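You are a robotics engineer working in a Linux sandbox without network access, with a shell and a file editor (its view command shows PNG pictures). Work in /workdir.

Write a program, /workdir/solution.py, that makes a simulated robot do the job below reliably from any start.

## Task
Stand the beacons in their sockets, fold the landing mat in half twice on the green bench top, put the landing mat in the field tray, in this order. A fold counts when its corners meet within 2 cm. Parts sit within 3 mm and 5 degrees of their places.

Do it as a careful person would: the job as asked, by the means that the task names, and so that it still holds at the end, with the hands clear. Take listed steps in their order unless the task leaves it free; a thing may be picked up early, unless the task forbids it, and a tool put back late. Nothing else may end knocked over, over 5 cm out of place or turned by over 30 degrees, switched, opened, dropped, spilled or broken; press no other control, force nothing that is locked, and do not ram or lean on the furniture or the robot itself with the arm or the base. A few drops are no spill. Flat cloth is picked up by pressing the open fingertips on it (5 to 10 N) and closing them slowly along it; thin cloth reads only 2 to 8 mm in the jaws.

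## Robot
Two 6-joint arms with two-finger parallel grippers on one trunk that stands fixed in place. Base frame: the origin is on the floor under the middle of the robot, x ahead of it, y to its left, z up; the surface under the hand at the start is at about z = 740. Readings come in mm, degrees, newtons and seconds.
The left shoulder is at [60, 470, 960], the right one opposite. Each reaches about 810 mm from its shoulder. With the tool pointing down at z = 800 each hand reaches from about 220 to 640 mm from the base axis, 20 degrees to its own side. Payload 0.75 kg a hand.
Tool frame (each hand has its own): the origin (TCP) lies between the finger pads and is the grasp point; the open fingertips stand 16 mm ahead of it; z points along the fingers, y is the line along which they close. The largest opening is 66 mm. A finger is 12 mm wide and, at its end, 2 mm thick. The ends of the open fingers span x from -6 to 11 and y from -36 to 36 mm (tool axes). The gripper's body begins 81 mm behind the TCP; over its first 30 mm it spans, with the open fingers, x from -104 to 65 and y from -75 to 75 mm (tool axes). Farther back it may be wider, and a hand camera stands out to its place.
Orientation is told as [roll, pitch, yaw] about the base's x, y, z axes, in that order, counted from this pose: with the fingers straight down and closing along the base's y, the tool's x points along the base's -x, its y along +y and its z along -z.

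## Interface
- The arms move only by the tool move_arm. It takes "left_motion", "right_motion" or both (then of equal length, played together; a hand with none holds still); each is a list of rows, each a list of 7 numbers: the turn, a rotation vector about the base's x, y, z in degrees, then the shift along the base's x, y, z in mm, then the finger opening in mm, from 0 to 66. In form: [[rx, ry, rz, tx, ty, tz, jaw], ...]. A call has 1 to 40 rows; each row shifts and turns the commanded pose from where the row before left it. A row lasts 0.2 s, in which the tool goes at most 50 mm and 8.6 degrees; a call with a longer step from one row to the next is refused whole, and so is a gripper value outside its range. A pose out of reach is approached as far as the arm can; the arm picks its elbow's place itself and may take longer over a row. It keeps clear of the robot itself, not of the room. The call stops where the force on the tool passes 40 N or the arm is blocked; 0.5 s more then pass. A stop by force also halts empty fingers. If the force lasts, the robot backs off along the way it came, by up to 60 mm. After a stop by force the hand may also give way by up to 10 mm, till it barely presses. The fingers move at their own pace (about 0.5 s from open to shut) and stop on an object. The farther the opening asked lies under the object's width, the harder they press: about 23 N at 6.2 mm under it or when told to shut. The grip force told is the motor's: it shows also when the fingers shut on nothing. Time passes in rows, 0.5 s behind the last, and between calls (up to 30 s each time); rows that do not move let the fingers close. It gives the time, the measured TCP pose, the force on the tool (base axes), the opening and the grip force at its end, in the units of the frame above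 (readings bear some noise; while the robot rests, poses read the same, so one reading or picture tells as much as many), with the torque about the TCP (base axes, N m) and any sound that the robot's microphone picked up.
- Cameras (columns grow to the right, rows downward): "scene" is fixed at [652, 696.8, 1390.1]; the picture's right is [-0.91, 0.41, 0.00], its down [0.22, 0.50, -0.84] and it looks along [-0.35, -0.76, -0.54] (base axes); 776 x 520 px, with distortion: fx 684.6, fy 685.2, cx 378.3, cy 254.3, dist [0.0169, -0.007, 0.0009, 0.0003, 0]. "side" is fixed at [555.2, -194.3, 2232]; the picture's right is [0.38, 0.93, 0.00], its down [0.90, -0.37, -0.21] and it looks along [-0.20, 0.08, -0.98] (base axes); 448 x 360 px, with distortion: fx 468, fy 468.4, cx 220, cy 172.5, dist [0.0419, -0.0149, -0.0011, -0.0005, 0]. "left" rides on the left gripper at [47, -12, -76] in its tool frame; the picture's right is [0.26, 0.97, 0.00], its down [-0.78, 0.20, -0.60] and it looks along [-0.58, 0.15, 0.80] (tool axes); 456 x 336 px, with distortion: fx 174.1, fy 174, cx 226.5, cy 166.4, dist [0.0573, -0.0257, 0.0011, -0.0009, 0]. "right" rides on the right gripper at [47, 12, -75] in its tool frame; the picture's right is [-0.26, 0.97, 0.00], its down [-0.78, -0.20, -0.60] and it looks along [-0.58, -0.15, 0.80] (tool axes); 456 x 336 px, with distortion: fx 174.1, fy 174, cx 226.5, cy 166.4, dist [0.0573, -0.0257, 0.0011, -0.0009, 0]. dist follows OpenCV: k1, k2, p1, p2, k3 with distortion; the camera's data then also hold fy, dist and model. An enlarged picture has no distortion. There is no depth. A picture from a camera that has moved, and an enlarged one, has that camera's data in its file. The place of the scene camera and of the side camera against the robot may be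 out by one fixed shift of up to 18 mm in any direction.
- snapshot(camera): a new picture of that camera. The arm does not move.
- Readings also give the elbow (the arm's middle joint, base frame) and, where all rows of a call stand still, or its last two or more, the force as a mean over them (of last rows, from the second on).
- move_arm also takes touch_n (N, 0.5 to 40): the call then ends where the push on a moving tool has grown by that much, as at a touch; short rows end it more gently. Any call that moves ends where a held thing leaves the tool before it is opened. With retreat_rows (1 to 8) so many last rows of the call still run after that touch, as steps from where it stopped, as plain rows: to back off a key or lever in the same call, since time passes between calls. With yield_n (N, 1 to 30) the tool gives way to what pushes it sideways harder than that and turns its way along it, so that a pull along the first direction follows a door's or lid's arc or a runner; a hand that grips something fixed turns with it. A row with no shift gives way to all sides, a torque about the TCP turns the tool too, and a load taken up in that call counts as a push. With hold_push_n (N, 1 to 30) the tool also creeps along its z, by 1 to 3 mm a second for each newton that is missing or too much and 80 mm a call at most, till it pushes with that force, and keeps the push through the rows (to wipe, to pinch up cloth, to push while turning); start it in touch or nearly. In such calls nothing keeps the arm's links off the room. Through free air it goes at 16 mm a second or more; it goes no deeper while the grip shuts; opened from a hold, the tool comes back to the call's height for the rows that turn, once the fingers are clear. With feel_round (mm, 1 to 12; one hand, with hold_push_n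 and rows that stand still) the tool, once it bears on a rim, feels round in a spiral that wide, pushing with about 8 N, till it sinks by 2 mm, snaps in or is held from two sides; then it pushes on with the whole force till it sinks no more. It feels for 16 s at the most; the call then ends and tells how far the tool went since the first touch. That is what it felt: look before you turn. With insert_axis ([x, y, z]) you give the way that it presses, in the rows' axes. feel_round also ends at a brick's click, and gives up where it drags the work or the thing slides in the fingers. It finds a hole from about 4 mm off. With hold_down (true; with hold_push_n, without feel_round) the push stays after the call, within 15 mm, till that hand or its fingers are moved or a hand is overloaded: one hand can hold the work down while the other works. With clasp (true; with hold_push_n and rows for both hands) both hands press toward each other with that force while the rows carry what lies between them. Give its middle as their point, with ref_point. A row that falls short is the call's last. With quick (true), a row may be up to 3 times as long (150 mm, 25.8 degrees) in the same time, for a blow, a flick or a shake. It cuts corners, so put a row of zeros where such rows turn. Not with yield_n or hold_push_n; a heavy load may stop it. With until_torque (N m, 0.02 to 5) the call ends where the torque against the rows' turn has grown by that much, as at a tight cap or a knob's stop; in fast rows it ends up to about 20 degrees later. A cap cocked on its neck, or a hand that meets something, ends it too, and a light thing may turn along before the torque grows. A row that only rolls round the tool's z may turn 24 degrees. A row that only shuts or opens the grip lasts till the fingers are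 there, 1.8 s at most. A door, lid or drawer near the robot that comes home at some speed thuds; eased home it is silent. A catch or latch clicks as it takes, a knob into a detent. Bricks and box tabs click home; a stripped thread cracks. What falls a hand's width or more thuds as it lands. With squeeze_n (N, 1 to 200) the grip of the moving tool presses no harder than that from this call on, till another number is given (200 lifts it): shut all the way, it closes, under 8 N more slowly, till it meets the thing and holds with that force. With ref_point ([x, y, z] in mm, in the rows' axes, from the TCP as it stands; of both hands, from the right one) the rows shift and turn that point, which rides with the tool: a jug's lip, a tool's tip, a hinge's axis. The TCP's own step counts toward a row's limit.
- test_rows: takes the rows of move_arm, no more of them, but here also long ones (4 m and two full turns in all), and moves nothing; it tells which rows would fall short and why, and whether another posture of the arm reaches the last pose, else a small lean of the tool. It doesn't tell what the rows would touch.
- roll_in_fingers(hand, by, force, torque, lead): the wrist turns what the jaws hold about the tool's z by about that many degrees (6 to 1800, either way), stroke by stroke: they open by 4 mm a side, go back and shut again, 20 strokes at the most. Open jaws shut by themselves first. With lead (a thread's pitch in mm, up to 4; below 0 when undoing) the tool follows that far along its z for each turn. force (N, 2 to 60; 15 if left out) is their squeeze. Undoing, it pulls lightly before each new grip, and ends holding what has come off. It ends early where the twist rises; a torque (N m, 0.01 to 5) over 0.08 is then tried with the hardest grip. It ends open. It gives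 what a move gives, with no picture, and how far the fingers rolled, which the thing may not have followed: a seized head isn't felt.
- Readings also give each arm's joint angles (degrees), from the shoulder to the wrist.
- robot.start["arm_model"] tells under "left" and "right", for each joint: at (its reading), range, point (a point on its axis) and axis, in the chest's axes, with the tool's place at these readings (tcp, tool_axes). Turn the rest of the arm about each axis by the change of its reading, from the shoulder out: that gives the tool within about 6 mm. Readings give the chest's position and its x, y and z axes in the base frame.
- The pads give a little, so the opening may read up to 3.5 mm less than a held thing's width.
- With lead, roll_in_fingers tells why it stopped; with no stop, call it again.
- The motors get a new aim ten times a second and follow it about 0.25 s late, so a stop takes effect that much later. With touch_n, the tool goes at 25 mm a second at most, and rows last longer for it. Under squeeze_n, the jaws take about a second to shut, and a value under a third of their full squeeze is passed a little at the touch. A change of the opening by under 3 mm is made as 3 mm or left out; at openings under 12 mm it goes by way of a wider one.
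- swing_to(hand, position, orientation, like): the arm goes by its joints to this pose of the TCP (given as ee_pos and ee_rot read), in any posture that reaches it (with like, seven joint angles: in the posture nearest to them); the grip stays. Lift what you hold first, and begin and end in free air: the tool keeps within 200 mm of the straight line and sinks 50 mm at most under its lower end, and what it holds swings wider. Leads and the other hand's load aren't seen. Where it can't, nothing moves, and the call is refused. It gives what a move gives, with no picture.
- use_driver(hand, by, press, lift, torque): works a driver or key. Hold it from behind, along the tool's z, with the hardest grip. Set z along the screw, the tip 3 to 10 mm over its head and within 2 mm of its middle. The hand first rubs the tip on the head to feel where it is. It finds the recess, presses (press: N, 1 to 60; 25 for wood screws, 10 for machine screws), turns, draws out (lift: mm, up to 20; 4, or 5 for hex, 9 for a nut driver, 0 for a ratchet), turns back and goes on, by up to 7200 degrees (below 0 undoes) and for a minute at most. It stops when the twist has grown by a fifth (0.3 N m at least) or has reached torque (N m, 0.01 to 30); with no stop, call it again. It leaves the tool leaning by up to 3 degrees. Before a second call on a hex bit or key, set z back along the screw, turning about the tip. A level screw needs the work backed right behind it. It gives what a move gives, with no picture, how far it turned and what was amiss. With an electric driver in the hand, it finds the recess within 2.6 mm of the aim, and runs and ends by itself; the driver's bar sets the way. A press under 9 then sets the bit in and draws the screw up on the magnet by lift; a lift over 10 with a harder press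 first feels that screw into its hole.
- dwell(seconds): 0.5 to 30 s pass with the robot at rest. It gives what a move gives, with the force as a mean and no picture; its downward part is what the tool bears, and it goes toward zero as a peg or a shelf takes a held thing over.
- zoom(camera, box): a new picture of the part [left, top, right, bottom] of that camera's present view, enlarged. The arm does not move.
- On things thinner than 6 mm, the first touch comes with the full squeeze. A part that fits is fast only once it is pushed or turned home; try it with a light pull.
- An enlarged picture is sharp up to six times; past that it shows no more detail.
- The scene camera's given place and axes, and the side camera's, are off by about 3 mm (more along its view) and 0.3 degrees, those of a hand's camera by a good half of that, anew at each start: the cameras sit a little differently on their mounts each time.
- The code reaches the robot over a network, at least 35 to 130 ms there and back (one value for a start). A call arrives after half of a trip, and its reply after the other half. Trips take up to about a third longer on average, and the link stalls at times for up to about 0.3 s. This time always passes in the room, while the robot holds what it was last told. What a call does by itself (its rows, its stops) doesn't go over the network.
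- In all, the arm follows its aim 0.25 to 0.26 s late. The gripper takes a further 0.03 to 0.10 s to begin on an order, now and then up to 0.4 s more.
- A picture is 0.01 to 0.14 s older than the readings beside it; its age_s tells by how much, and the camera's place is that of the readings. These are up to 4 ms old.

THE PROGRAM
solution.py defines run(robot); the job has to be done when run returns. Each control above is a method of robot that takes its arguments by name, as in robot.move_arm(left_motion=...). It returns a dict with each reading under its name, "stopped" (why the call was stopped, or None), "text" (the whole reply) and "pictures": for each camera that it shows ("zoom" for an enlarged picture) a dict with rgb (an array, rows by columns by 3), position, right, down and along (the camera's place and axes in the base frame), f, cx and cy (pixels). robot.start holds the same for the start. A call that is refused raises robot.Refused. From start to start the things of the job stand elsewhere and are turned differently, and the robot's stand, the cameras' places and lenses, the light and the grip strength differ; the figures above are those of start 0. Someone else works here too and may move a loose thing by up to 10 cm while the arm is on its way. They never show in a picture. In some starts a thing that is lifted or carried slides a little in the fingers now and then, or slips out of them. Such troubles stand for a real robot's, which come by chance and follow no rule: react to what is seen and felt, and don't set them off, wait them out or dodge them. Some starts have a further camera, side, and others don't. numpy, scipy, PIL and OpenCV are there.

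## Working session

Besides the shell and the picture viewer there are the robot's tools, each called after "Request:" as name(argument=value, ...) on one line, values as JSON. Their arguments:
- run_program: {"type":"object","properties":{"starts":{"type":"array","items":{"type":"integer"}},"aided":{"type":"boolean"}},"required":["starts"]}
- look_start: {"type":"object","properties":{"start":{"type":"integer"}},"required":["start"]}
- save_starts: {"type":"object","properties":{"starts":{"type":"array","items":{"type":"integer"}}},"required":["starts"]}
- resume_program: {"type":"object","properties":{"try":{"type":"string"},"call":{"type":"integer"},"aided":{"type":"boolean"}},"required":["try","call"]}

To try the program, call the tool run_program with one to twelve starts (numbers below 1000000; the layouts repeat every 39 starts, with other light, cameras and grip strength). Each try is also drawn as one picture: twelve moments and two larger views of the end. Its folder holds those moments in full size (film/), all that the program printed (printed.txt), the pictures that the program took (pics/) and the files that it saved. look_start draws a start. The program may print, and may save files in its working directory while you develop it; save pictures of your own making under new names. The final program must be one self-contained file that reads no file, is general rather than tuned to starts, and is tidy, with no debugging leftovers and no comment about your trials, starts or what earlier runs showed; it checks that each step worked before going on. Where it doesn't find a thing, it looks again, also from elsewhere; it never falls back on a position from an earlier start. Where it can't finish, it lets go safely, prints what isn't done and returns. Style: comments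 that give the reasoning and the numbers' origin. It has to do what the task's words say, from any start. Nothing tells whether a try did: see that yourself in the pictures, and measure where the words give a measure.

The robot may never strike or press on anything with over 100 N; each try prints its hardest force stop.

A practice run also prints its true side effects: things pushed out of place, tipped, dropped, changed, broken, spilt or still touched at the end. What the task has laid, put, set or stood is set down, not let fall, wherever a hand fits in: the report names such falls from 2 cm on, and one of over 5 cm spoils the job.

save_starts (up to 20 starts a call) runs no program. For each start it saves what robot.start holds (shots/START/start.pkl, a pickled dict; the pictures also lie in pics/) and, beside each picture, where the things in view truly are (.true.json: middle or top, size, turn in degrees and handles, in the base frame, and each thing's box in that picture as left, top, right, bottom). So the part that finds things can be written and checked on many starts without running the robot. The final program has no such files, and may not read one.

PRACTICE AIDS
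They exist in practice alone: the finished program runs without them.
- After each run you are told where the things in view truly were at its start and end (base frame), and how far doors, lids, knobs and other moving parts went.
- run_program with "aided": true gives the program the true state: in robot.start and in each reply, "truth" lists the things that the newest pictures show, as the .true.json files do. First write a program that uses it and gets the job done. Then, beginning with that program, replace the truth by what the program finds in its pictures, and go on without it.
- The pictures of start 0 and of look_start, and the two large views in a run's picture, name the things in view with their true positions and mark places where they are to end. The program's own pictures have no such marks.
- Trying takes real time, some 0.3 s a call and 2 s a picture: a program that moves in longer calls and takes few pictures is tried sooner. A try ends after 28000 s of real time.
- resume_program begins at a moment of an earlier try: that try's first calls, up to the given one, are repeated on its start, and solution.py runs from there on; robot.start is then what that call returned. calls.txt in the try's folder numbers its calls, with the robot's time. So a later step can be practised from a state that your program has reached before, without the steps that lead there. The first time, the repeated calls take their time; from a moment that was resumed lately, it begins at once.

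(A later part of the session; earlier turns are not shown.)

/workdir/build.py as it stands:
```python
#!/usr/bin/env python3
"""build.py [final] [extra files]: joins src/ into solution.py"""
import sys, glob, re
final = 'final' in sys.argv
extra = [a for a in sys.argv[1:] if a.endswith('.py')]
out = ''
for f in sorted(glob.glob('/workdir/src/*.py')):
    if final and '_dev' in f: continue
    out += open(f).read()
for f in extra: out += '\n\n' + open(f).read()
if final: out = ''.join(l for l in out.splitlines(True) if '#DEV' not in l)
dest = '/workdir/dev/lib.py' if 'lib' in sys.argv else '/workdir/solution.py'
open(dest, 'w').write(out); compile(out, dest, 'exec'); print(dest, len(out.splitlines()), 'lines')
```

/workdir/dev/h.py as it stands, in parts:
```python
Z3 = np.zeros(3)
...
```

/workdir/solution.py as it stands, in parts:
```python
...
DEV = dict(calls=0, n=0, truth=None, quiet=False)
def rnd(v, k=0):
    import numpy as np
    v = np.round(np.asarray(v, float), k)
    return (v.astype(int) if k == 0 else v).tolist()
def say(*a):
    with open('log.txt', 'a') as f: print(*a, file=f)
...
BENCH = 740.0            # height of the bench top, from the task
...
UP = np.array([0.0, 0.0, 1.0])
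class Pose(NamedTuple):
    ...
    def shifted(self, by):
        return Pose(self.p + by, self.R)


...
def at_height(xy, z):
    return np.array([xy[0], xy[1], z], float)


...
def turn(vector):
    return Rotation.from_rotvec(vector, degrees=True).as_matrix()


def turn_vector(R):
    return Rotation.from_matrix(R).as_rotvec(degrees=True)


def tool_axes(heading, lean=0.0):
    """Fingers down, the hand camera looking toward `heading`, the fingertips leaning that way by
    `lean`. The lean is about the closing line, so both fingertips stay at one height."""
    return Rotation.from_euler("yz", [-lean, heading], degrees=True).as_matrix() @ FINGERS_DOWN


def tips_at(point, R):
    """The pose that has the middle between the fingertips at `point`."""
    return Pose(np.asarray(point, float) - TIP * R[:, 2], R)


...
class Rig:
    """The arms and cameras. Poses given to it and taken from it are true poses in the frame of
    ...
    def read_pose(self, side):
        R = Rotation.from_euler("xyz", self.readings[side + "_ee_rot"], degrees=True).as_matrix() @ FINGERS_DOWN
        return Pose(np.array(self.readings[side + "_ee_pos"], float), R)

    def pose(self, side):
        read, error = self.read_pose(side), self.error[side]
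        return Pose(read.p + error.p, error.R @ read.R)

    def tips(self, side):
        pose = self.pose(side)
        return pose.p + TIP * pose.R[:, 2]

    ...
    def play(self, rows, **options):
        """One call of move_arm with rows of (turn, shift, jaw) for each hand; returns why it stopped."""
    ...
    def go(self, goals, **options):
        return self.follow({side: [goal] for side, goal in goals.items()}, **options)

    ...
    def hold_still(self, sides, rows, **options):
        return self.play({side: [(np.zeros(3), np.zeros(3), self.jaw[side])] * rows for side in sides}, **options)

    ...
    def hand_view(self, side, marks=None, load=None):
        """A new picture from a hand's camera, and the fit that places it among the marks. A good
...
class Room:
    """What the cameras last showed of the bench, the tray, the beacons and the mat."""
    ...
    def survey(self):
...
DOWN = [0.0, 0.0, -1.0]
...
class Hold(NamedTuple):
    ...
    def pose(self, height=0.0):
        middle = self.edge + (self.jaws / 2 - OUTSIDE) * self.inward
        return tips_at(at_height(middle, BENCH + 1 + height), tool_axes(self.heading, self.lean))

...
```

View /workdir/view/a.png

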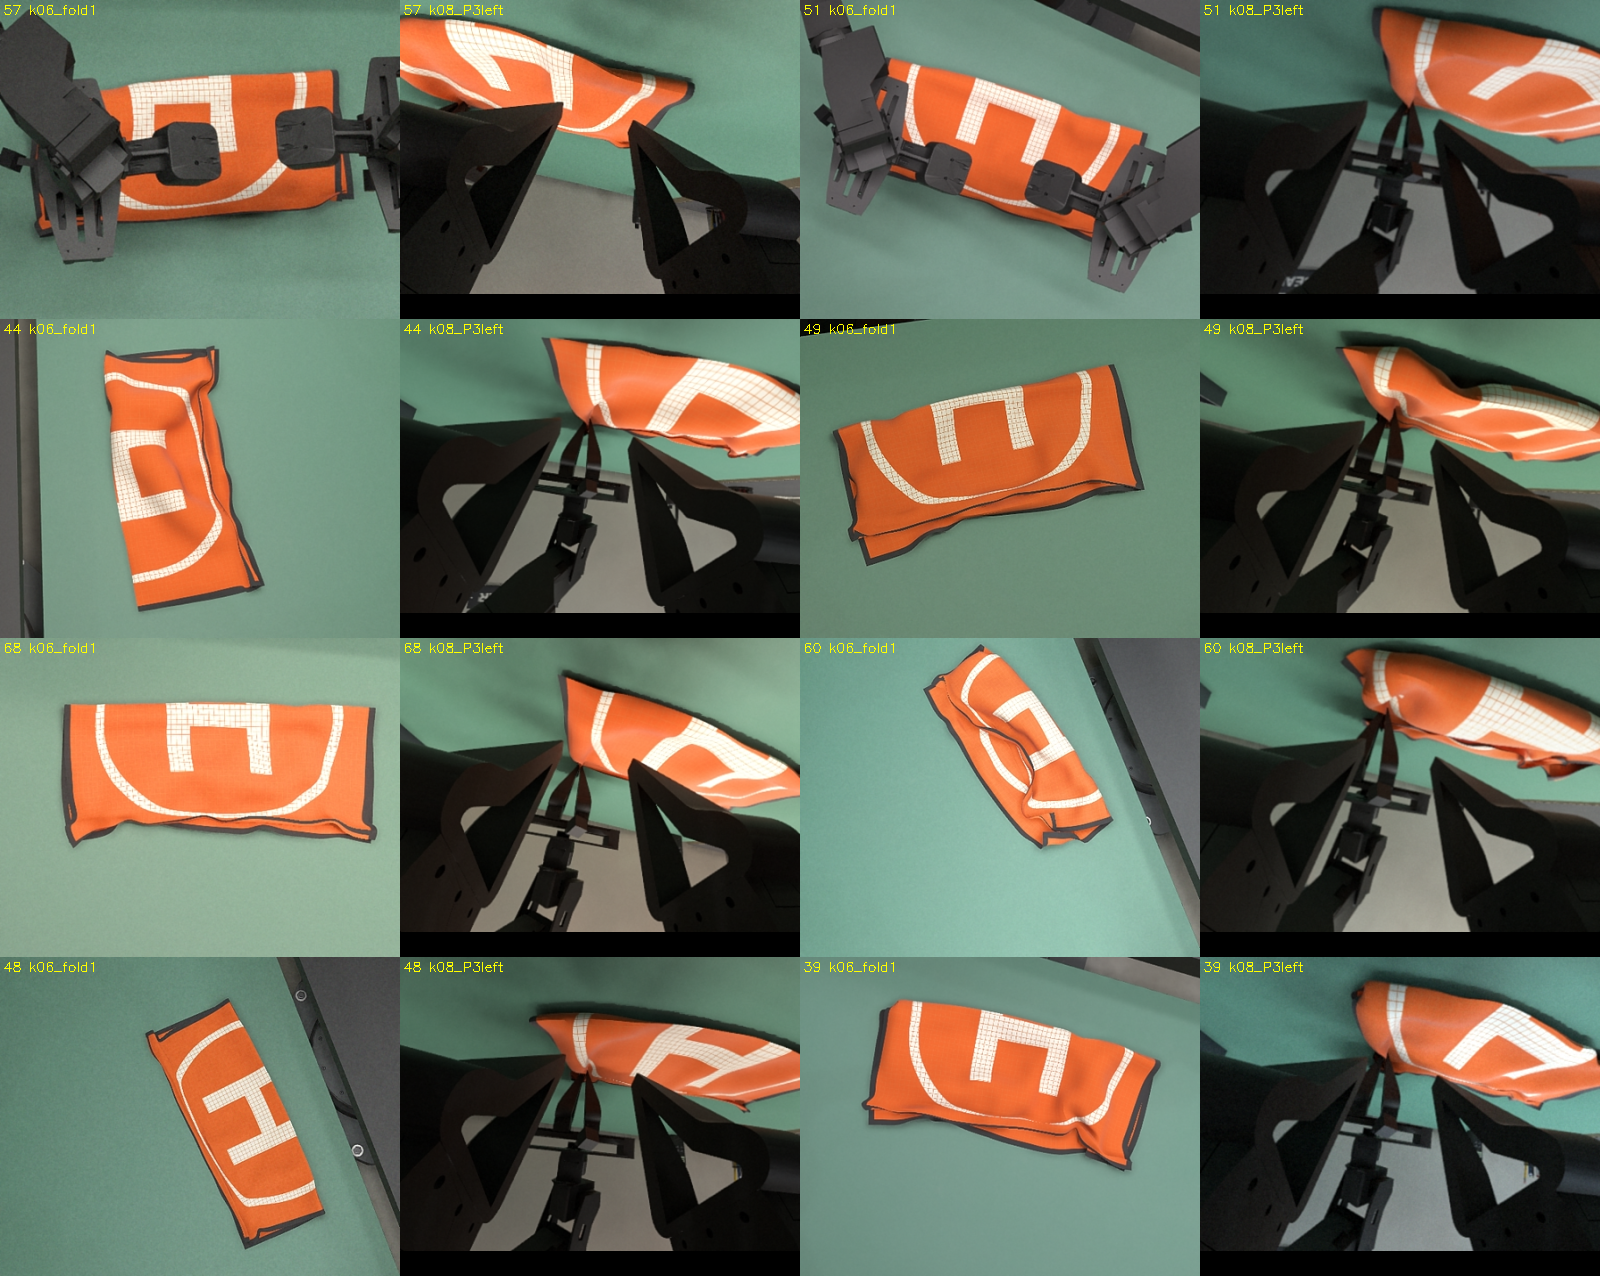

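```bash
cd /workdir && grep -A12 "^F1BEFORE" runs/020_start57/log.txt | grep -v TRUE | cut -c1-420; echo; grep -E "^ [0-9]+ t=" runs/020_start70/log.txt | tail -5 | cut -c1-250; grep -E "TRUE" runs/020_start70/log.txt | tail -4; cat src/10_geometry.py | sed -n 20,152p
```

```text
F1BEFORE [[437, 225, 7], [472, -88, 27], [487, -93, 4], [442, 239, 0]] tips [[442, 216, 9], [467, -68, 8]] aim [[451, 231], [479, -92]] off [26, 13]
 175 t=182 l [441.3,215.8,763.4] [-0.1,0.1,-85.3] F[-6,4,3] o16.4 g0 | r [465.1,-68.3,763.1] [0.1,0.3,94.8] F[-1,-1,2] o15.5 g0   
 176 t=183 l [436.2,219.4,824.0] [-2.1,1.2,-85.4] F[-1,1,-5] o16.4 g0 | r [461.0,-72.9,814.0] [2.2,2.1,94.8] F[-1,-1,-5] o15.5 g0   
  TEXT 19 rows: right hand out of reach, approached as far as the arm can: row 2 (row 2: the arm is stretched; short by 3.0 mm and 0.0 degrees) / left joints allow a turn about the tool's z of: [110.0, -230.0] / right joints allow a turn about the tool's z of: [220.0, -120.0]
 179 t=185 l [440.1,217.0,899.7] [-2.1,1.2,-85.5] F[-1,0,-4] o16.4 g0 | r [466.8,-67.5,925.4] [0.0,0.2,94.8] F[-5,-6,1] o15.5 g0   
mat [[463, 73], [453, 177], [295, 237], [301, 107]] area 0.08 False
FOLD1 [[433, 231, 14], [485, -94, 13], [486, -94, 7], [439, 243, 1]] err [-6, -12, 13] [-1, 0, 6] rel tips [[-9, 15, 5], [18, -26, 5]] open 0.43

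 127 t=119 l [273.2,213.9,763.5] [-0.3,0.3,-65.8] F[-4,6,15] o45.8 g0 hold_push_n hold_down  
 128 t=122 l [276.1,212.7,763.7] [0.1,-0.2,-65.2] F[-1,4,8] o1.3 g20 hold_push_n  
 129 t=123 l [271.5,218.2,772.5] [-0.5,1.8,-65.1] F[0,0,-4] o1.1 g20   
 130 t=125 l [302.2,214.7,901.4] [-1.0,1.7,-65.6] F[0,1,-4] o0.6 g33 | r [428.7,-73.0,871.6] [2.6,1.2,120.2] F[0,-1,-4] o1.8 g19   
 131 t=129 l [613.3,245.3,1137.2] [35.9,-11.8,-91.6] F[-12,4,-6] o0.6 g33 | r [613.2,-87.3,1145.1] [-52.8,-31.1,108.1] F[-10,-6,-4] o1.8 g19   
  TRUE mat [[259, 214, 740], [394, -94, 752], [600, 190, 741], [590, 355, 740]] top 774.0 open 0.82
  TRUE mat [[251, 226, 740], [409, -85, 741], [583, 157, 741], [589, 350, 740]] top 781.0 open 0.86
  TRUE mat [[251, 226, 740], [409, -85, 741], [583, 157, 741], [588, 350, 740]] top 781.0 open 0.87

class Pose(NamedTuple):
    """Place of a TCP and the tool's axes (as columns)."""
    p: np.ndarray
    R: np.ndarray

    def shifted(self, by):
        return Pose(self.p + by, self.R)


def unit(v):
    v = np.asarray(v, float)
    return v / max(np.linalg.norm(v), 1e-9)


def norm(v):
    return np.linalg.norm(v, axis=-1)


def at_height(xy, z):
    return np.array([xy[0], xy[1], z], float)


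def way(angle):
    """Level unit vector (x, y) of a heading."""
    return np.array([np.cos(np.radians(angle)), np.sin(np.radians(angle))])


def heading_of(v):
    return float(np.degrees(np.arctan2(v[1], v[0])))


def wrap(angle):
    return (angle + 180.0) % 360.0 - 180.0


def left_of(v):
    """The (x, y) vector or vectors turned a quarter turn to the left."""
    return np.stack([-v[..., 1], v[..., 0]], -1)


def turn(vector):
    return Rotation.from_rotvec(vector, degrees=True).as_matrix()


def turn_vector(R):
    return Rotation.from_matrix(R).as_rotvec(degrees=True)


def tool_axes(heading, lean=0.0):
    """Fingers down, the hand camera looking toward `heading`, the fingertips leaning that way by
    `lean`. The lean is about the closing line, so both fingertips stay at one height."""
    return Rotation.from_euler("yz", [-lean, heading], degrees=True).as_matrix() @ FINGERS_DOWN


def tips_at(point, R):
    """The pose that has the middle between the fingertips at `point`."""
    return Pose(np.asarray(point, float) - TIP * R[:, 2], R)


def reach_to_spare(side, pose):
    """How much farther out the wrist could go. Joint 2 ends with the upper arm 9 degrees above
    level, which shortens the reach for wrists below that line."""
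    d = pose.p - WRIST * pose.R[:, 2] - SHOULDER[side]
    out = np.hypot(d[0], d[1])
    if d[2] > out * np.tan(np.radians(9.0)):
        return UPPER_ARM + FOREARM - np.hypot(out, d[2])
    elbow = UPPER_ARM * way(9.0)
    if out < elbow[0]:
        return FOREARM
    return FOREARM - np.hypot(out - elbow[0], d[2] - elbow[1])


def reaching(side, point, R, sideways=False):
    """The pose with the fingertips at `point` and the axes R, tipped away from the shoulder (or
    only along y) by as little as brings it well within reach."""
    axis = at_height(-left_of(unit((point - SHOULDER[side])[:2] * [not sideways, 1])), 0)
    poses = [tips_at(point, turn(tilt * axis) @ R) for tilt in range(0, 57, 4)]
    return next((pose for pose in poses if reach_to_spare(side, pose) > 20), poses[-1])


# The hand's bulk as boxes in tool axes: finger rail, hand camera, the housing opposite it, wrist.
HAND_BOXES = np.array([[(-35, -76, -125), (30, 76, -81)], [(30, -32, -100), (66, 32, -60)],
                       [(-104, -28, -150), (-35, 28, -81)], [(-40, -45, -230), (40, 45, -125)]], float)
HAND = np.array([corner for low, high in HAND_BOXES for corner in itertools.product(*zip(low, high))])


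def stand_clearance(pose):
    corners = pose.p + HAND @ pose.R.T
    return np.maximum(corners[:, 0] - STAND_FRONT, corners[:, 2] - STAND_TOP).min()


def gap_between(a, b):
    """The gap between two hands that stand in a row along their x axes, whatever their offset sideways."""
    def one_way(a, b):
        corners = ((a.p + HAND @ a.R.T - b.p) @ b.R)[:, None, ::2]
        return norm(corners - np.clip(corners, HAND_BOXES[:, 0, ::2], HAND_BOXES[:, 1, ::2])).min()
    return min(one_way(a, b), one_way(b, a))


def elbow_of(side, pose):
    """The elbow's place (elbow up) for a pose."""
    d = pose.p - WRIST * pose.R[:, 2] - SHOULDER[side]
    out, far = np.hypot(d[0], d[1]), min(norm(d), UPPER_ARM + FOREARM - 1)
    rise = np.arctan2(d[2], out) + np.arccos((UPPER_ARM**2 + far**2 - FOREARM**2) / (2 * UPPER_ARM * far))
    return SHOULDER[side] + UPPER_ARM * at_height(np.cos(rise) * d[:2] / out, np.sin(rise))


def arm_balls(side, pose):
    """Balls (x, y, z, radius) that cover an arm, to tell what it hides from a camera."""
    wrist, elbow = pose.p - WRIST * pose.R[:, 2], elbow_of(side, pose)
    balls = [(*(a + (b - a) * t), 55.0)
             for a, b in ((SHOULDER[side] - 110 * UP, SHOULDER[side]), (SHOULDER[side], elbow), (elbow, wrist))
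             for t in np.linspace(0, 1, 8)]
    hand = [(0, 0, -170, 55), (0, 0, -120, 55), (0, 50, -100, 50), (0, -50, -100, 50), (-75, 0, -120, 55),
            (45, 0, -85, 32), (0, 35, -50, 42), (0, -35, -50, 42), (0, 25, -5, 30), (0, -25, -5, 30)]
    return np.array(balls + [(*(pose.p + pose.R @ ball[:3]), ball[3]) for ball in hand])


def hidden(eye, points, balls):
    """Which points an eye cannot see for the balls or for the robot's stand."""
    d = points - eye
    far = norm(d)
    d = d / far[:, None]
    out = np.zeros(len(points), bool)
    for *middle, radius in balls:
        to = np.array(middle) - eye
        along = d @ to
        out |= (along > 0) & (along < far + radius) & (to @ to - along**2 < radius**2)
    if eye[2] > STAND_TOP:
        crossing = eye[0] + d[:, 0] * (STAND_TOP - eye[2]) / np.minimum(d[:, 2], -1e-6)
        out |= crossing < STAND_FRONT + 4
    return out
```

```bash
cd /workdir && cat src/40_beacons.py
```

```text
# ---------------------------------------------------------------- step 1: the beacons

BEACON_JAWS = 58.0     # 11 mm to spare each side, yet clear of a neighbour 70 mm away
LOW_CARRY = TRAY_RIM + 14                   # a carried foot clears the tray and the mat's ridge ...
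HIGH_CARRY = BENCH + BEACON_HEIGHT + 22     # ... or also the standing beacons
RIGHTING_LEAN = -32.0  # a fallen beacon is taken at this lean and stands a quarter turn later: at
                       # both ends the hand's body clears the bench by 15 mm or more
DOWN = [0.0, 0.0, -1.0]


def distance_to_leg(point, a, b):
    share = np.clip((point - a) @ (b - a) / max((b - a) @ (b - a), 1e-9), 0, 1)
    return norm(point - a - share * (b - a))


class Beacons:
    """Takes the beacons to their sockets with the right hand, which alone reaches the tray."""

    def __init__(self, rig, room):
        self.rig, self.room = rig, room
        self.grip = np.zeros(3)     # the held beacon's foot in tool axes
        self.lean = 0.0             # the hand's lean with that beacon upright
        self.others = []

    def free_sockets(self):
        return [socket for socket in self.room.tray.sockets
                if all(norm((foot - socket)[:2]) > 8 for foot in self.room.beacons)]

    def loose(self):
        return [foot for foot in self.room.beacons
                if all(norm((foot - socket)[:2]) > 8 for socket in self.room.tray.sockets)]

    def run(self):
        rig, room = self.rig, self.room
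        for _ in range(14):
            room.look_at_beacons()
            if not self.free_sockets():
                return
            if not self.loose():
                raise Trouble("a beacon was not found")
            try:
                fallen = self.take(min(self.loose(), key=lambda p: norm(p[:2] - room.tray.origin)))
                if fallen:
                    self.pick_up(*fallen)
                elif self.lean > 20 or not self.seat():
                    self.set_aside()
            except Trouble as trouble:
                print("Trying again:", trouble)
                say("TROUBLE", trouble)  #DEV
            self.let_go()
            rig.park(["right"])
            room.look_at_tray()
        raise Trouble("the beacons would not go into their sockets")

    def grasp_for(self, foot):
        """The most upright grasp within reach whose fingers keep clear of the other things."""
        def cost(heading, lean):
            pose = Pose(foot + GRIP_HEIGHT * UP, tool_axes(heading, lean))
            fingers = foot[:2] + np.outer([-42, -32, 32, 42], left_of(way(heading)))
            gap = min([norm(fingers - other[:2]).min() - BEACON_RADIUS for other in self.others] + [30.0])
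            return (2 * abs(lean) + 0.1 * abs(heading) + 3 * (30 - gap) + 50 * self.room.tray.covers(fingers, 4).any()
                    + 50 * max(0, 20 - reach_to_spare("right", pose)) + 50 * max(0, 12 - stand_clearance(pose)))
        return min(itertools.product(range(-60, 91, 15), range(-30, 46, 5)), key=lambda c: cost(*c))

    def take(self, foot):
        """Come down in stages and look at each: the beacon may be moved while the hand is on its
        way. If it turns out to have fallen over, tell how it lies instead of taking it."""
        rig, room = self.rig, self.room
        self.others = [other for other in room.beacons if other is not foot]
        heights, stage = (130.0, 50.0, 0.0), 0
        for _ in range(12):
            if stage == 0:
                heading, self.lean = self.grasp_for(foot)
                say('TAKE', rnd(foot), heading, self.lean)  #DEV
            goal = Pose(foot + (GRIP_HEIGHT + heights[stage]) * UP, tool_axes(heading, self.lean))
            if rig.go({"right": goal}, step=(48.0, 25.0, 12.0)[stage], jaws={"right": BEACON_JAWS}):
                raise Trouble("the hand met something on its way to a beacon")
            if stage:
                rig.settle({"right": goal}, within=(3.0, 2.0)[stage - 1], degrees=1.0, tries=2)
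            view, _ = rig.hand_view("right", room.marks)
            fallen = stage == 0 and find_lying(view, foot, room.tray)
            if fallen:
                return fallen
            before = foot
            fits = (fit_dome(view, guess, 3.0) for guess in [before] + find_domes(view))
            foot = next((fit for fit in fits if fit is not None and norm(fit - before) < 130
                         and all(norm(fit - other) > 25 for other in self.others)), None)
            if foot is None:
                raise Trouble("the beacon is no longer where it stood")
            off = rig.pose("right").R.T @ (foot + GRIP_HEIGHT * UP - rig.pose("right").p)
            if norm(foot - before) > (25, 10, 10)[stage]:
                rig.go({"right": rig.pose("right").shifted(max(heights[1] - heights[stage], 0) * UP)})
                stage = 0
            elif stage < 2:
                stage += 1
            elif (np.abs(off) < [3, 4, 3]).all():
                break
        else:
            raise Trouble("the hand did not come to rest round the beacon")
        self.shut_on(foot)
        return None

    def shut_on(self, foot):
        self.rig.play({"right": [(np.zeros(3), np.zeros(3), jaw) for jaw in (48, 42, 37, 25)]})
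        pose = self.rig.pose("right")
        self.grip = pose.R.T @ (foot - pose.p)
        self.check_hold()

    def pick_up(self, point, axis):
        """Stand a fallen beacon on the bench. If it lies awkwardly for that, only lay it down
        again where the next attempt will find it handy."""
        rig, room = self.rig, self.room
        spot = room.free_spot(room.tray.middle + [0, 200])
        off = wrap(heading_of(axis) - heading_of(point - SHOULDER["right"]))
        pose = Pose(point, tool_axes(heading_of(axis), RIGHTING_LEAN))
        handy = abs(off) < 115 and reach_to_spare("right", pose) > 15 and stand_clearance(pose) > 10
        say('FALLEN', rnd(point), rnd(axis, 2), handy)  #DEV
        lean = RIGHTING_LEAN if handy else 0.0
        reverse = 180 * (not handy and abs(off) > 90)      # keeps the wrist off its end stop
        for height, step in ((70, 40.0), (35, 15.0), (3, 10.0)):
            goal = Pose(point + height * UP, reaching("right", point, tool_axes(heading_of(axis) + reverse, lean)).R)
            if rig.go({"right": goal}, step=step, jaws={"right": BEACON_JAWS - 6}):
                break
            if height == 70:    # it may have rolled on
                point, axis = find_lying(rig.hand_view("right", room.marks)[0], point, room.tray) or (point, axis)
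            else:
                rig.settle({"right": goal}, within=3.0, degrees=2.0, tries=2)
        self.shut_on(point - GRIP_HEIGHT * at_height(axis, 0))
        rig.lift(["right"], 85)
        if handy:
            self.lean = 90 + RIGHTING_LEAN
            rig.go({"right": self.holding_at(at_height(spot, HIGH_CARRY))}, step=30.0)
            rig.go({"right": self.holding_at(spot + 14 * UP)}, step=12.0)
        else:
            R = tool_axes(heading_of(spot - SHOULDER["right"]) + 80 - reverse)
            rig.follow({"right": [Pose(at_height(spot, z), R) for z in (HIGH_CARRY + 25, BENCH + 34)]}, step=20.0)
        self.check_hold()
        self.press_down(14)

    def check_hold(self):
        if abs(self.rig.opening("right") - 2 * DOME_RADIUS) > 5:
            raise Trouble("the beacon is not in the fingers")

    def held_foot(self):
        pose = self.rig.pose("right")
        return pose.p + pose.R @ self.grip

    def holding_at(self, foot):
        """The pose that has the held beacon upright with its foot there."""
        R = tool_axes(heading_of(self.room.tray.ahead), self.lean)
        return Pose(foot - R @ self.grip, R)

    def carry(self, *places):
        """Lift and carry over the places, as low as what stands on the way allows."""
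        stops = [self.held_foot()[:2]] + [place[:2] for place in places]
        crowded = any(distance_to_leg(other[:2], a, b) < 65 for other in self.others for a, b in zip(stops, stops[1:]))
        z = HIGH_CARRY if crowded else LOW_CARRY
        for _ in range(3):      # the soft joints lag behind a lift
            if self.held_foot()[2] < z - 6:
                self.rig.go({"right": self.rig.pose("right").shifted((z - self.held_foot()[2]) * UP)}, step=20.0)
        self.check_hold()
        self.rig.follow({"right": [self.holding_at(at_height(place, z)) for place in places]}, step=30.0)
        self.check_hold()

    def look_at_load(self):
        """Find the held beacon anew (it may slide in the fingers); also tell whether the sockets
        are where they were."""
        self.check_hold()
        marks = self.room.marks
        view, fit = self.rig.hand_view("right", marks, self.held_foot() + BEACON)
        foot = fit_dome(view, self.held_foot(), 3.0)
        if foot is not None:
            pose = self.rig.pose("right")
            self.grip = pose.R.T @ (foot - pose.p)
        say('  grip', rnd(self.grip, 1))  #DEV
        return fit is not None and fit.met[marks[:, 6] == YELLOW].sum() >= 15

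    def seat(self):
        """Stand the held beacon in the farthest free socket; tells whether it went in."""
        rig, room = self.rig, self.room
        for _ in range(3):
            socket = self.free_sockets()[0]
            say('SEAT', rnd(socket, 1))  #DEV
            self.carry(socket[:2] + 75 * room.tray.ahead, socket)
            if self.look_at_load():
                break
            rig.park(["right"])
            room.look_at_tray()
            room.look_at_beacons()
        else:
            return False
        aim = socket[:2]
        for attempt in range(4):
            rig.settle({"right": self.holding_at(at_height(aim, LOW_CARRY + 4))}, within=3.0, degrees=1.0, tries=2)
            self.sink_to(aim)
            if self.held_foot()[2] > SOCKET_TOP - 2:      # on the rim
                self.look_at_load()
                aim = aim - 0.5 * np.clip((self.held_foot() - socket)[:2], -3, 3)
                say('  RIM', rnd(self.held_foot() - socket, 1))  #DEV
                if attempt < 2:
                    continue
                self.press_down(12, feel_round=3)
            for _ in range(2):
                if self.held_foot()[2] > TRAY_FLOOR + 2:
                    self.press_down(10)
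            self.look_at_load()
            say('  SEATED?', rnd(self.held_foot() - socket, 1))  #DEV
            if self.held_foot()[2] < TRAY_FLOOR + 5:
                return True
        return False

    def sink_to(self, aim):
        """The bore leaves 1 mm all round, but whenever the wrist reverses, its friction tilts the
        hand by a degree, 4 mm at the foot. So the hand only ever sinks, and steers as it does."""
        for height in (17, 12, 8, 5, 2.5, -4, -9):
            if height in (12, 5, 2.5):
                self.look_at_load()
            foot = self.held_foot()
            drop = np.clip(foot[2] - SOCKET_TOP - height, 1.5, 12 if height > 0 else 6.5)
            sideways = np.clip(aim - foot[:2], -0.8 * drop, 0.8 * drop) * (height > -9)
            self.rig.play({"right": [(np.zeros(3), at_height(sideways, -drop), self.rig.jaw["right"])]})
            say('   foot', rnd(self.held_foot() - at_height(aim, SOCKET_TOP), 1))  #DEV

    def press_down(self, rows, **options):
        self.rig.hold_still(["right"], rows, hold_push_n=7, insert_axis=DOWN, **options)

    def set_aside(self):
        """Stand the held beacon on the bench near the tray, to take it again with a fresh, upright grip."""
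        spot = self.room.free_spot(self.room.tray.middle + [0, 200])
        self.carry(spot)
        self.rig.go({"right": self.holding_at(spot + 10 * UP)}, step=12.0)
        self.press_down(14)

    def let_go(self):
        rig = self.rig
        rig.play({"right": [(np.zeros(3), np.zeros(3), jaw) for jaw in (42, BEACON_JAWS)]})
        rig.go({"right": rig.pose("right").shifted(80 * UP)}, step=25.0)
```

```bash
cd /workdir && for s in 77 52 57 51 39 43 44 49 68 70 60 48; do echo -n "$s: "; sed '/^BEACONS done/q' runs/020_start$s/log.txt | grep -E "RIM|SEATED\?|FALLEN|TROUBLE|BEACONS|stopped|feel_round" | sed -E 's/.*stopped in row.*at ([0-9]+) N.*/STOP\1/; s/.*feel_round.*/FEEL/' | tr -d ' ' | tr '\n' ' '; echo; done
```

```text
77: SEATED?[0.5,-1.2,0.6] SEATED?[-0.3,-0.8,0.3] SEATED?[0.4,-0.5,1.0] BEACONSdone107.1 
52: SEATED?[0.4,-0.4,-0.2] SEATED?[0.9,-0.0,0.6] SEATED?[0.8,0.2,1.2] BEACONSdone97.5 
57: SEATED?[0.9,-0.1,0.3] SEATED?[0.4,0.3,0.9] SEATED?[-0.1,-0.3,-0.2] BEACONSdone108.0 
51: SEATED?[0.0,0.5,5.6] SEATED?[-0.3,0.9,5.4] SEATED?[-0.0,0.2,4.9] SEATED?[0.2,0.2,3.5] SEATED?[0.9,-0.1,0.4] BEACONSdone130.5 
39: SEATED?[1.1,-0.9,0.5] SEATED?[1.1,0.0,0.8] SEATED?[-0.9,2.3,0.1] BEACONSdone109.6 
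43: TEXT12rows:rightjointsallowaturnaboutthetool'szof:[190.0,-150.0]/stoppedinrow9(righthand):theheldthingleftthetool;thecommandedposeisnowthemeasuredone 28t=24r[354.0,-550.7,826.1][1.5,-1.5,-0.1]F[0,-1,0]o24.8g0stoppedinrow9(righthand):theheldthingleftthetool;thecommandedposeisnowthemeasuredone TROUBLEthebeaconisnotinthefingers FALLEN[334,-548,762][-0.02,-1.0]True STOP40 TROUBLEthebeaconisnotinthefingers FALLEN[332,-544,762][0.01,-1.0]True STOP48 TROUBLEthebeaconisnotinthefingers FALLEN[332,-539,762][-0.03,-1.0]True STOP46 TROUBLEthebeaconisnotinthefingers FALLEN[331,-533,762][-0.08,-1.0]True STOP47 TROUBLEthebeaconisnotinthefingers FALLEN[329,-529,762][-0.13,-0.99]True TROUBLEthebeaconisnotinthefingers FALLEN[389,-281,762][-0.39,0.92]True SEATED?[0.6,0.5,1.5] SEATED?[0.6,0.4,1.5] SEATED?[0.5,0.4,0.9] BEACONSdone247.8 
44: SEATED?[-3.9,-1.9,2.5] TROUBLEthebeaconisnolongerwhereitstood SEATED?[-0.6,-0.1,2.0] SEATED?[0.6,-0.3,0.7] BEACONSdone124.5 
49: SEATED?[0.9,0.4,-1.4] SEATED?[0.1,1.4,0.6] SEATED?[1.1,-0.9,-0.6] BEACONSdone110.9 
68: SEATED?[1.1,-0.3,1.0] SEATED?[-0.0,0.4,0.7] TROUBLEthebeaconisnolongerwhereitstood SEATED?[1.5,-0.2,0.8] BEACONSdone114.8 
70: SEATED?[1.1,-0.7,-0.6] SEATED?[0.5,0.3,0.4] SEATED?[0.3,0.0,-0.7] BEACONSdone90.4 
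60: SEATED?[1.1,-0.3,1.2] SEATED?[0.3,-0.5,0.9] SEATED?[0.2,0.2,0.4] BEACONSdone97.7 
48: SEATED?[0.9,-0.4,0.9] SEATED?[0.7,0.2,1.2] SEATED?[0.4,0.6,0.4] BEACONSdone97.5 
```

```bash
cd /workdir && cat src/20_vision.py src/35_room.py src/25_mat.py
```

```text
# ---------------------------------------------------------------- pictures

GREEN, ORANGE, YELLOW, AMBER = range(4)   # bench, mat, sockets, beacon domes


class View:
    """A picture with its camera. `blind` marks pixels that show the robot itself."""

    def __init__(self, picture, name=""):
        self.name = name
        self.rgb = np.asarray(picture["rgb"])
        self.eye = np.array(picture["position"], float)
        self.axes = np.array([picture["right"], picture["down"], picture["along"]], float)
        self.f = np.array([picture["f"], picture.get("fy", picture["f"])], float)
        self.centre = np.array([picture["cx"], picture["cy"]], float)
        self.dist = np.array(picture.get("dist", np.zeros(5)), float)
        self.size = np.array(self.rgb.shape[1::-1])
        self.blind = np.zeros(self.rgb.shape[:2], bool)

    def correct(self, R, shift, pivot):
        """Turn the camera about `pivot` and shift it."""
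        self.eye = pivot + shift + R @ (self.eye - pivot)
        self.axes = self.axes @ R.T

    def project(self, points):
        q = (np.asarray(points, float) - self.eye) @ self.axes.T
        x, y = (q[..., k] / np.maximum(q[..., 2], 1e-3) for k in (0, 1))
        k1, k2, p1, p2, k3 = self.dist
        r = np.minimum(x * x + y * y, 3.0)    # the lens model folds back outside the picture
        gain = 1 + r * (k1 + r * (k2 + r * k3))
        uv = np.stack([x * gain + 2 * p1 * x * y + p2 * (r + 2 * x * x),
                       y * gain + p1 * (r + 2 * y * y) + 2 * p2 * x * y], -1) * self.f + self.centre
        return np.where((q[..., 2:] > 5) & (np.abs(x) + np.abs(y) < 6)[..., None], uv, -1e4)

    def rays(self, uv):
        K = np.array([[self.f[0], 0, self.centre[0]], [0, self.f[1], self.centre[1]], [0, 0, 1]])
        flat = cv2.undistortPoints(np.array(uv, float).reshape(-1, 1, 2), K, self.dist).reshape(-1, 2)
        return np.c_[flat, np.ones(len(flat))] @ self.axes

    def on_plane(self, uv, z=BENCH):
        d = self.rays(uv)
        return self.eye + d * ((z - self.eye[2]) / np.minimum(d[:, 2], -1e-3))[:, None]

    def inside(self, uv, margin=2):
        return ((uv >= margin) & (uv <= self.size - 1 - margin)).all(-1)

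    def sees(self, points):
        uv = self.project(points)
        return self.inside(uv) & (self.sample(self.blind, uv) == 0)

    @staticmethod
    def sample(image, uv):
        uv = np.asarray(uv, np.float32)
        grid = uv.reshape(len(uv), -1, 2)
        got = cv2.remap(np.asarray(image, np.float32), grid[..., 0], grid[..., 1], cv2.INTER_LINEAR,
                        borderMode=cv2.BORDER_REPLICATE)
        return got.reshape(uv.shape[:-1] + image.shape[2:])

    @cached_property
    def smooth(self):
        return balanced(cv2.GaussianBlur(self.rgb.astype(np.float32), (0, 0), 0.8))

    @cached_property
    def masks(self):
        return colour_masks(self.smooth)

    @cached_property
    def levels(self):
        """For each colour a measure that is linear in the pixel, so its steepest step is the edge."""
        r, g, b = np.moveaxis(self.smooth, 2, 0)
        return [2 * g - r - b, r - g, (r + g) / 2 - b, r - b]

    def edges_along(self, colour, uv, normal, reach):
        """From each pixel, the distance along its normal to the nearest place where the colour
        ends (nan where there is none within reach)."""
        t = np.arange(-reach - 3, reach + 4.0)
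        line = uv[:, None] + normal[:, None] * t[:, None]
        level, there = self.sample(self.levels[colour], line), self.sample(self.masks[colour], line) > 0.5
        bad = (self.sample(self.blind, line) > 0) | ~self.inside(line, 1)
        step = level[:, :-2] - level[:, 2:]
        before, here, after = step[:, 1:-3], step[:, 2:-2], step[:, 3:-1]
        ok = ((here >= before) & (here > after) & (here > np.maximum(0.2 * level[:, :-6], 4))
              & (there[:, :-6] | there[:, 1:-5]) & ~(there[:, 5:-1] & there[:, 6:]) & ~bad[:, :-6] & ~bad[:, 6:])
        offset = t[3:-3] + 0.5 * (before - after) / np.minimum(before + after - 2 * here, -1e-6)
        best = np.where(ok, np.abs(offset), np.inf).argmin(1)
        rows = np.arange(len(uv))
        return np.where(ok[rows, best], offset[rows, best], np.nan)


def log_ratios(rgb):
    """u = log(green / red) and v = log(green / blue), which brightness leaves alone, and the brightness."""
    r, g, b = np.moveaxis(np.asarray(rgb, np.float32) + 8, -1, 0)
    return np.log(g / r), np.log(g / b), np.maximum(r, g)


def balanced(rgb):
    """The picture without its camera's colour cast. A cast moves all colours along u + v = 0, and
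    the bench, at (0.30, 0.14) in neutral light, shows by how much."""
    u, v, top = log_ratios(rgb[::4, ::4])
    bench = (u + v > 0.27) & (u > 0) & (v > -0.2) & (v < 0.5) & (top > 42)
    cast = np.median((u - v)[bench]) / 2 - 0.08 if bench.mean() > 0.03 else 0.0
    return rgb * np.exp([cast, 0.0, -cast], dtype=np.float32)


def colour_masks(rgb):
    """Colour classes: the bench lies at u + v = 0.44, the mat at (-0.75, 0.65), the domes at
    u = -0.44 and the sockets at u = -0.2, both with v over 0.7."""
    u, v, top = log_ratios(rgb)
    return [(u + v > 0.27) & (u > 0.08) & (v > -0.1) & (v < 0.4) & (top > 42),
            (u < -0.42) & (v > 0.25) & (v < -1.45 * u) & (top > 75),
            (u > -0.33) & (u < 0) & (v > 0.5) & (top > 55),
            (u <= -0.29) & (v > 0.5) & (v > -1.55 * u) & (top > 48)]


def finger_shadow(view, pose, opening):
    """Pixels of a hand's picture that its own fingers cover: hulls of the tapering fingers, with
    a margin for the camera's mount."""
    mask = np.zeros(view.rgb.shape[:2], np.uint8)
    hull = np.array([(x, y, z) for xs, ys, z in (((-7, 8), (-1, 3), 17), ((-14, 19), (-1, 27), -45),
                                                 ((-14, 19), (-1, 27), -80)) for x in xs for y in ys], float)
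    for sign in (-1, 1):
        points = (hull + [0, opening / 2, 0]) * [1, sign, 1]
        q = (points @ pose.R.T + pose.p - view.eye) @ view.axes.T
        uv = q[:, :2] / np.maximum(q[:, 2:], 4) * view.f + view.centre
        cv2.fillConvexPoly(mask, cv2.convexHull(np.clip(uv, -5e3, 5e3).astype(np.int32)), 1)
    return cv2.dilate(mask, np.ones((9, 9), np.uint8)) > 0


def arm_shadow(view, balls):
    """Pixels whose sight of the bench the arms or the stand cut off (worked out on a coarse grid)."""
    w, h = view.size
    u, v = np.meshgrid(np.arange(2, w, 4.0), np.arange(2, h, 4.0))
    cut = hidden(view.eye, view.on_plane(np.c_[u.ravel(), v.ravel()]), balls).reshape(u.shape)
    return cv2.resize(cut.astype(np.uint8), (int(w), int(h)), interpolation=cv2.INTER_NEAREST) > 0


# A mark is a point on an edge where a colour ends: x, y, foot and top height of the wall that it
# belongs to (equal for flat edges), the normal (x, y) out of the colour, and the colour.

def edge_marks(view, colour, spacing=5.0):
    """Marks for the edges of a colour in a picture, taken to lie on the bench."""
    mask = cv2.morphologyEx(view.masks[colour].astype(np.uint8), cv2.MORPH_OPEN, np.ones((3, 3), np.uint8))
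    rims = [c[:, 0].astype(float) for c in cv2.findContours(mask, cv2.RETR_LIST, cv2.CHAIN_APPROX_NONE)[0]
            if len(c) > 60]
    if not rims:
        return np.zeros((0, 7))
    uv = np.vstack(rims)
    run = np.vstack([np.roll(c, -3, 0) - np.roll(c, 3, 0) for c in rims])
    straight = norm(run) > 5
    uv, normal = uv[straight], left_of(run[straight]) / norm(run[straight])[:, None]
    offset = view.edges_along(colour, uv, normal, 3)
    found = np.isfinite(offset)
    if not found.any():
        return np.zeros((0, 7))
    uv, normal = uv[found] + normal[found] * offset[found, None], normal[found]
    points = view.on_plane(uv, BENCH + 0.5)
    outward = left_of((view.on_plane(uv + left_of(normal), BENCH + 0.5) - points)[:, :2])
    outward *= np.sign((outward * (view.on_plane(uv + normal, BENCH + 0.5) - points)[:, :2]).sum(1))[:, None]
    marks = np.c_[points, points[:, 2], outward / np.maximum(norm(outward), 1e-9)[:, None], np.full(len(uv), colour)]
    return marks[np.unique(np.round(marks[:, :2] / spacing), axis=0, return_index=True)[1]]


def marks_in_picture(view, marks):
    """The marks' points as the camera sees them (a wall's foot where its face shows, else its
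    top), their pixels, their normals in the picture and the pixels per mm across them."""
    outward = np.c_[marks[:, 4:6], np.zeros(len(marks))]
    facing = ((view.eye[:2] - marks[:, :2]) * outward[:, :2]).sum(1) > 0
    points = np.c_[marks[:, :2], np.where(facing == (marks[:, 6] != GREEN), marks[:, 2], marks[:, 3])]
    uv = view.project(points)
    normal = left_of(view.project(points + np.cross(UP, outward)) - uv)
    normal /= np.maximum(norm(normal), 1e-9)[:, None]
    scale = (normal * (view.project(points + outward) - uv)).sum(1)
    return points, uv, normal * np.sign(scale)[:, None], np.abs(scale)


class Fit(NamedTuple):
    """A camera's correction (turn vector, shift), its standard errors, and which marks were in
    sight and which of those were met."""
    turn: np.ndarray
    shift: np.ndarray
    spread: np.ndarray
    in_sight: np.ndarray
    met: np.ndarray


def locate(view, marks, pivot, doubt, reaches=(30, 24, 16, 10, 6, 4, 4), slack=1.0, first=(0, 0, 0)):
    """The correction of a view's camera that lays the marks on the picture's edges. `doubt` holds
    the prior errors of the turn and of the shift; `slack` is how far (mm) a good mark may be off."""
    view.masks, view.levels     # worked out once, before the view is copied
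    start, x = copy.copy(view), np.r_[first, np.zeros(3)]
    prior = np.diag(1 / np.concatenate([np.broadcast_to(d, 3) for d in doubt])**2.0)
    information = prior

    def moved(by):
        other = copy.copy(start)
        other.correct(turn(by[:3]), by[3:], pivot)
        return other

    for reach in reaches:
        points, uv, normal, scale = marks_in_picture(moved(x), marks)
        in_sight = view.inside(uv, 4) & (view.sample(view.blind, uv) == 0)
        offset = np.full(len(marks), np.nan)
        for colour in np.unique(marks[in_sight, 6]).astype(int):
            some = in_sight & (marks[:, 6] == colour)
            offset[some] = view.edges_along(colour, uv[some], normal[some], reach)
        met = np.isfinite(offset)
        if met.sum() < 10:
            met[:] = False
            break
        points, normal, goal = points[met], normal[met], (uv + normal * offset[:, None])[met]
        noise = np.hypot(0.5, slack * scale[met])
        for _ in range(4):
            now = moved(x).project(points)
            miss = ((goal - now) * normal).sum(1)
            J = np.stack([((moved(x + d).project(points) - now) * normal).sum(1) / 0.05 for d in 0.05 * np.eye(6)], 1)
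            # Geman-McClure weights drop raised cloth and wrong matches; neighbouring marks err
            # alike, so each counts as a tenth of a measurement.
            weight = 0.1 / noise**2 / (1 + (miss / np.maximum(noise, reach / 6))**2)**2
            information = J.T @ (J * weight[:, None]) + prior
            x = x + np.linalg.solve(information, J.T @ (weight * miss) - prior @ x)
        met[met] = np.abs(miss) < 2 * noise
    return Fit(x[:3], x[3:], np.sqrt(np.diag(np.linalg.inv(information))), in_sight, met)


class Plan:
    """The bench seen from straight above at 1 mm a pixel, pieced together from views; the first
    view that shows a place paints it."""

    def __init__(self, views, low, high, z=BENCH + 1):
        self.low = np.floor(low)
        x, y = np.meshgrid(*(np.arange(a, b) for a, b in zip(self.low, high)))
        points = np.dstack([x, y, np.full(x.shape, z)])
        self.rgb, self.known = np.zeros(points.shape, np.float32), np.zeros(x.shape, bool)
        for view in views:
            uv = view.project(points)
            new = view.inside(uv) & (view.sample(view.blind, uv) == 0) & ~self.known
            self.rgb[new] = view.sample(view.smooth, uv)[new]
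            self.known |= new
        self.masks = [mask & self.known for mask in colour_masks(self.rgb)]

    def at(self, image, xy):
        return View.sample(image, np.asarray(xy) - self.low)


def disc(radius):
    return cv2.getStructuringElement(cv2.MORPH_ELLIPSE, (2 * radius + 1, 2 * radius + 1))


def morph(mask, operation, radius):
    return cv2.morphologyEx(mask.astype(np.uint8), operation, disc(radius)) > 0


# ---------------------------------------------------------------- what lies where

def box(low, high, z=BENCH):
    return np.array([(x, y, z) for x in (low[0], high[0]) for y in (low[1], high[1])], float)


class Room:
    """What the cameras last showed of the bench, the tray, the beacons and the mat."""

    def __init__(self, rig):
        self.rig = rig
        self.main = next(iter(rig.fixed))
        self.bench = self.cloth = np.zeros((0, 7))
        self.tray, self.beacons = None, []

    @property
    def marks(self):
        return np.vstack([self.bench, self.cloth] + ([self.tray.marks()] if self.tray else []))

    def survey(self):
        rig = self.rig
        rig.park()
        whole = rig.fixed_view(self.main)
        self.bench = bench_marks(whole)
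        self.cloth = edge_marks(whole, ORANGE, 9.0)
        for name in rig.fixed:
            if name != self.main:
                other = rig.fixed_view(name)
                rig.fixed_fits[name] = locate(other, self.marks, other.eye, (0.5, 15.0), (20, 12, 8, 5, 4))
                other.correct(turn(rig.fixed_fits[name].turn), rig.fixed_fits[name].shift, other.eye)  #DEV
                log_fit(rig, name, other, self.marks, rig.fixed_fits[name])  #DEV
        self.look_at_tray()

    def views_of(self, low, high, marks):
        """Pictures of a part of the bench, one after another for as long as more are asked for:
        from the fixed cameras, then from the right hand held high over it."""
        for name in self.rig.fixed:
            yield self.rig.fixed_view(name, box(low, high))
        for y in (-480.0, -250.0):
            self.rig.go({"right": Pose(np.array([340.0, y, 1040.0]), tool_axes(0, -15))}, step=48.0)
            yield self.rig.hand_view("right", marks)[0]

    def look_at_tray(self):
        low, high = (150, -800), (600, -150)
        for view in self.views_of(low, high, np.vstack([self.bench, self.cloth])):
            tray = find_tray(view, low, high)
            if tray and view.name in self.rig.fixed:
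                view = self.rig.fixed_view(view.name, box(tray.middle - 200, tray.middle + 160))
            tray = tray and fit_tray(view, tray)
            if tray:
                self.tray = tray
                say('tray', view.name, rnd(tray.origin, 1), rnd(heading_of(tray.ahead), 1))  #DEV
                return
        raise Trouble("the field tray was not found")

    def look_at_beacons(self):
        self.beacons = []
        for view in self.views_of((170, -800), (800, 100), self.marks):
            for foot in find_domes(view):
                if all(norm(foot - other) > 30 for other in self.beacons):
                    fitted = fit_dome(view, foot + 4 * UP * self.tray.covers(foot), 0.5)
                    self.beacons.append(foot if fitted is None else fitted)
            if len(self.beacons) >= 3:
                break
        say('beacons', rnd(self.beacons))  #DEV

    def free_spot(self, near):
        """The place on bare bench, 55 mm from everything, that is nearest to `near`."""
        low, high = near - 200, near + 200
        plan = Plan([self.rig.fixed_view(name, box(low, high)) for name in self.rig.fixed], low, high)
        spots = np.argwhere(morph(plan.masks[GREEN] | ~plan.known, cv2.MORPH_ERODE, 55))[:, ::-1] + plan.low
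        spots = spots[(spots[:, 0] > 280) & ~self.tray.covers(spots, 55)]
        return at_height(spots[norm(spots - near).argmin()] if len(spots) else near, BENCH)

    def look_at_mat(self, low=(150, -250), high=(800, 600)):
        views = [self.rig.fixed_view(name, box(low, high)) for name in self.rig.fixed]
        self.cloth = edge_marks(views[0], ORANGE, 9.0)
        mat = Mat(Plan(views, low, high))
        if mat.outline is not None: save_plan('mat', mat.plan, [mat.outline], [c.tip for c in mat.corners()]); say('mat', rnd([c.tip for c in mat.corners()]), 'area %.2f' % (mat.area / MAT**2), mat.whole)  #DEV
        return mat


# ---------------------------------------------------------------- the mat in a plan

MAT = 360.0      # the mat's side and the width of its dark hem, measured in enlarged pictures
HEM = 8.0


class Corner(NamedTuple):
    """A corner of the mat's outline: its tip and the directions of its two edges. Seen from the
    tip, `port` is the edge on the left."""
    tip: np.ndarray
    port: np.ndarray
    starboard: np.ndarray

    @property
    def inward(self):
        return unit(self.port + self.starboard)


class Mat:
    """The mat's outline in a plan: the largest orange patch with its print and its hem."""

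    def __init__(self, plan):
        self.plan = plan
        self.outline = None
        count, labels, stats, _ = cv2.connectedComponentsWithStats(
            morph(morph(plan.masks[ORANGE], cv2.MORPH_OPEN, 1), cv2.MORPH_CLOSE, 12).astype(np.uint8))
        if count < 2 or stats[1:, cv2.CC_STAT_AREA].max() < 4000:
            return
        cloth = labels == 1 + stats[1:, cv2.CC_STAT_AREA].argmax()
        # At a square corner the hem reaches 1.4 times its width beyond the orange.
        hem = morph(cloth, cv2.MORPH_DILATE, int(1.5 * HEM) + 2) & ~plan.masks[GREEN] & ~plan.masks[AMBER] & plan.known
        rim = max(cv2.findContours(morph(cloth | hem, cv2.MORPH_OPEN, 1).astype(np.uint8), cv2.RETR_EXTERNAL,
                                   cv2.CHAIN_APPROX_NONE)[0], key=cv2.contourArea)
        if cv2.contourArea(rim, True) < 0:
            rim = rim[::-1]
        self.mask = cv2.fillPoly(np.zeros(cloth.shape, np.uint8), [rim], 1) > 0
        self.outline = rim[:, 0] + plan.low     # counterclockwise
        self.area = float(self.mask.sum())
        self.middle = np.argwhere(self.mask).mean(0)[::-1] + plan.low
        self.whole = not (morph(self.mask, cv2.MORPH_DILATE, 4) & ~plan.known).any()

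    def corners(self):
        """The four corners of the largest quadrilateral in the outline, counterclockwise."""
        hull = np.sort(cv2.convexHull(self.outline.astype(np.float32), returnPoints=False)[:, 0])
        points = self.outline[hull]
        best, picked = -1.0, None
        for i in range(len(points)):
            for j in range(i + 2, len(points)):
                height = (points - points[i]) @ left_of(points[j] - points[i])
                if np.ptp(height) > best:
                    best, picked = np.ptp(height), (i, j, height.argmin(), height.argmax())
        return [self.corner_at(hull[k]) for k in sorted(picked)]

    def corner_at(self, index):
        n = len(self.outline)
        tip = self.outline[index]
        edges = []
        for sense in (-1, 1):
            run = self.outline[(index + sense * np.arange(1, 70)) % n]
            run = run[(norm(run - tip) > 6) & (norm(run - tip) < 50)]
            edges.append(unit(run.mean(0) - tip) if len(run) else unit(self.middle - tip))
        return Corner(tip.astype(float), *edges)
```

```bash
cd /workdir && cat > dev/e15.py <<'EOF'
def job(robot):
    DEV['quiet'] = True
    rig = Rig(robot); room = Room(rig); room.survey()
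    n = int(abs(robot.start['left_ee_pos'][0]) * 10 + abs(robot.start['left_force'][0]) * 10) % 1000
    s = 'left'; lev = lambda: np.degrees(np.arcsin(rig.pose(s).R[2, 1]))
    tq = lambda: np.array(rig.readings[s + '_torque']) @ rig.pose(s).R[:, 0]
    for point, heading in (((330, 320), -90), ((520, 300), 0)):
        R0 = tool_axes(heading); base = tips_at(at_height(point, BENCH), R0)
        rig.go({s: base.shifted(80 * UP)}, step=48.0, jaws={s: 46}); rig.hand_view(s, room.marks); rig.go({s: base.shifted(30 * UP)}); rig.hand_view(s, room.marks)
        for method, F, op in (('plain', 10, 46), ('yield', 10, 46), ('re', 18, 46), ('re', 28, 46), ('re', 20, 64)):
            for tilt in (4, -4):
                R = turn(tilt * R0[:, 0]) @ R0
                for h in (22, 16, 12): rig.go({s: tips_at(at_height(point, BENCH + h), R)}, jaws={s: op})
                out = [lev()]; T = [tq()]; opts = dict(yield_n=2) if method == 'yield' else {}
                try:
                    before = rig.read_pose(s).R
                    rig.hold_still([s], 13, hold_push_n=F, insert_axis=DOWN, **opts); out.append(lev()); T.append(tq())
                    for k in range(3 if method != 'plain' else 0):
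                        now = rig.read_pose(s).R; w = (turn_vector(now @ before.T) @ now[:, 0]) * now[:, 0] * (method == 're'); before = now
                        rig.play({s: [(w, Z3, op)] + [(Z3, Z3, op)] * 3}, hold_push_n=F, insert_axis=DOWN, **opts); out.append(lev()); T.append(tq())
                except robot.Refused as e: say('REFUSED', e)
                say('LEVEL', heading, method, F, op, tilt, rnd(out, 1), 'T', rnd(T, 2), 'Fz', rig.readings[s + '_force'][2], 'z', rnd(rig.tips(s)[2] - BENCH, 1))
                rig.go({s: base.shifted(45 * UP)})
EOF
./build.py dev/h.py dev/e15.py && python3 -m py_compile solution.py && echo built
```

```text
/workdir/solution.py 1380 lines
built
```

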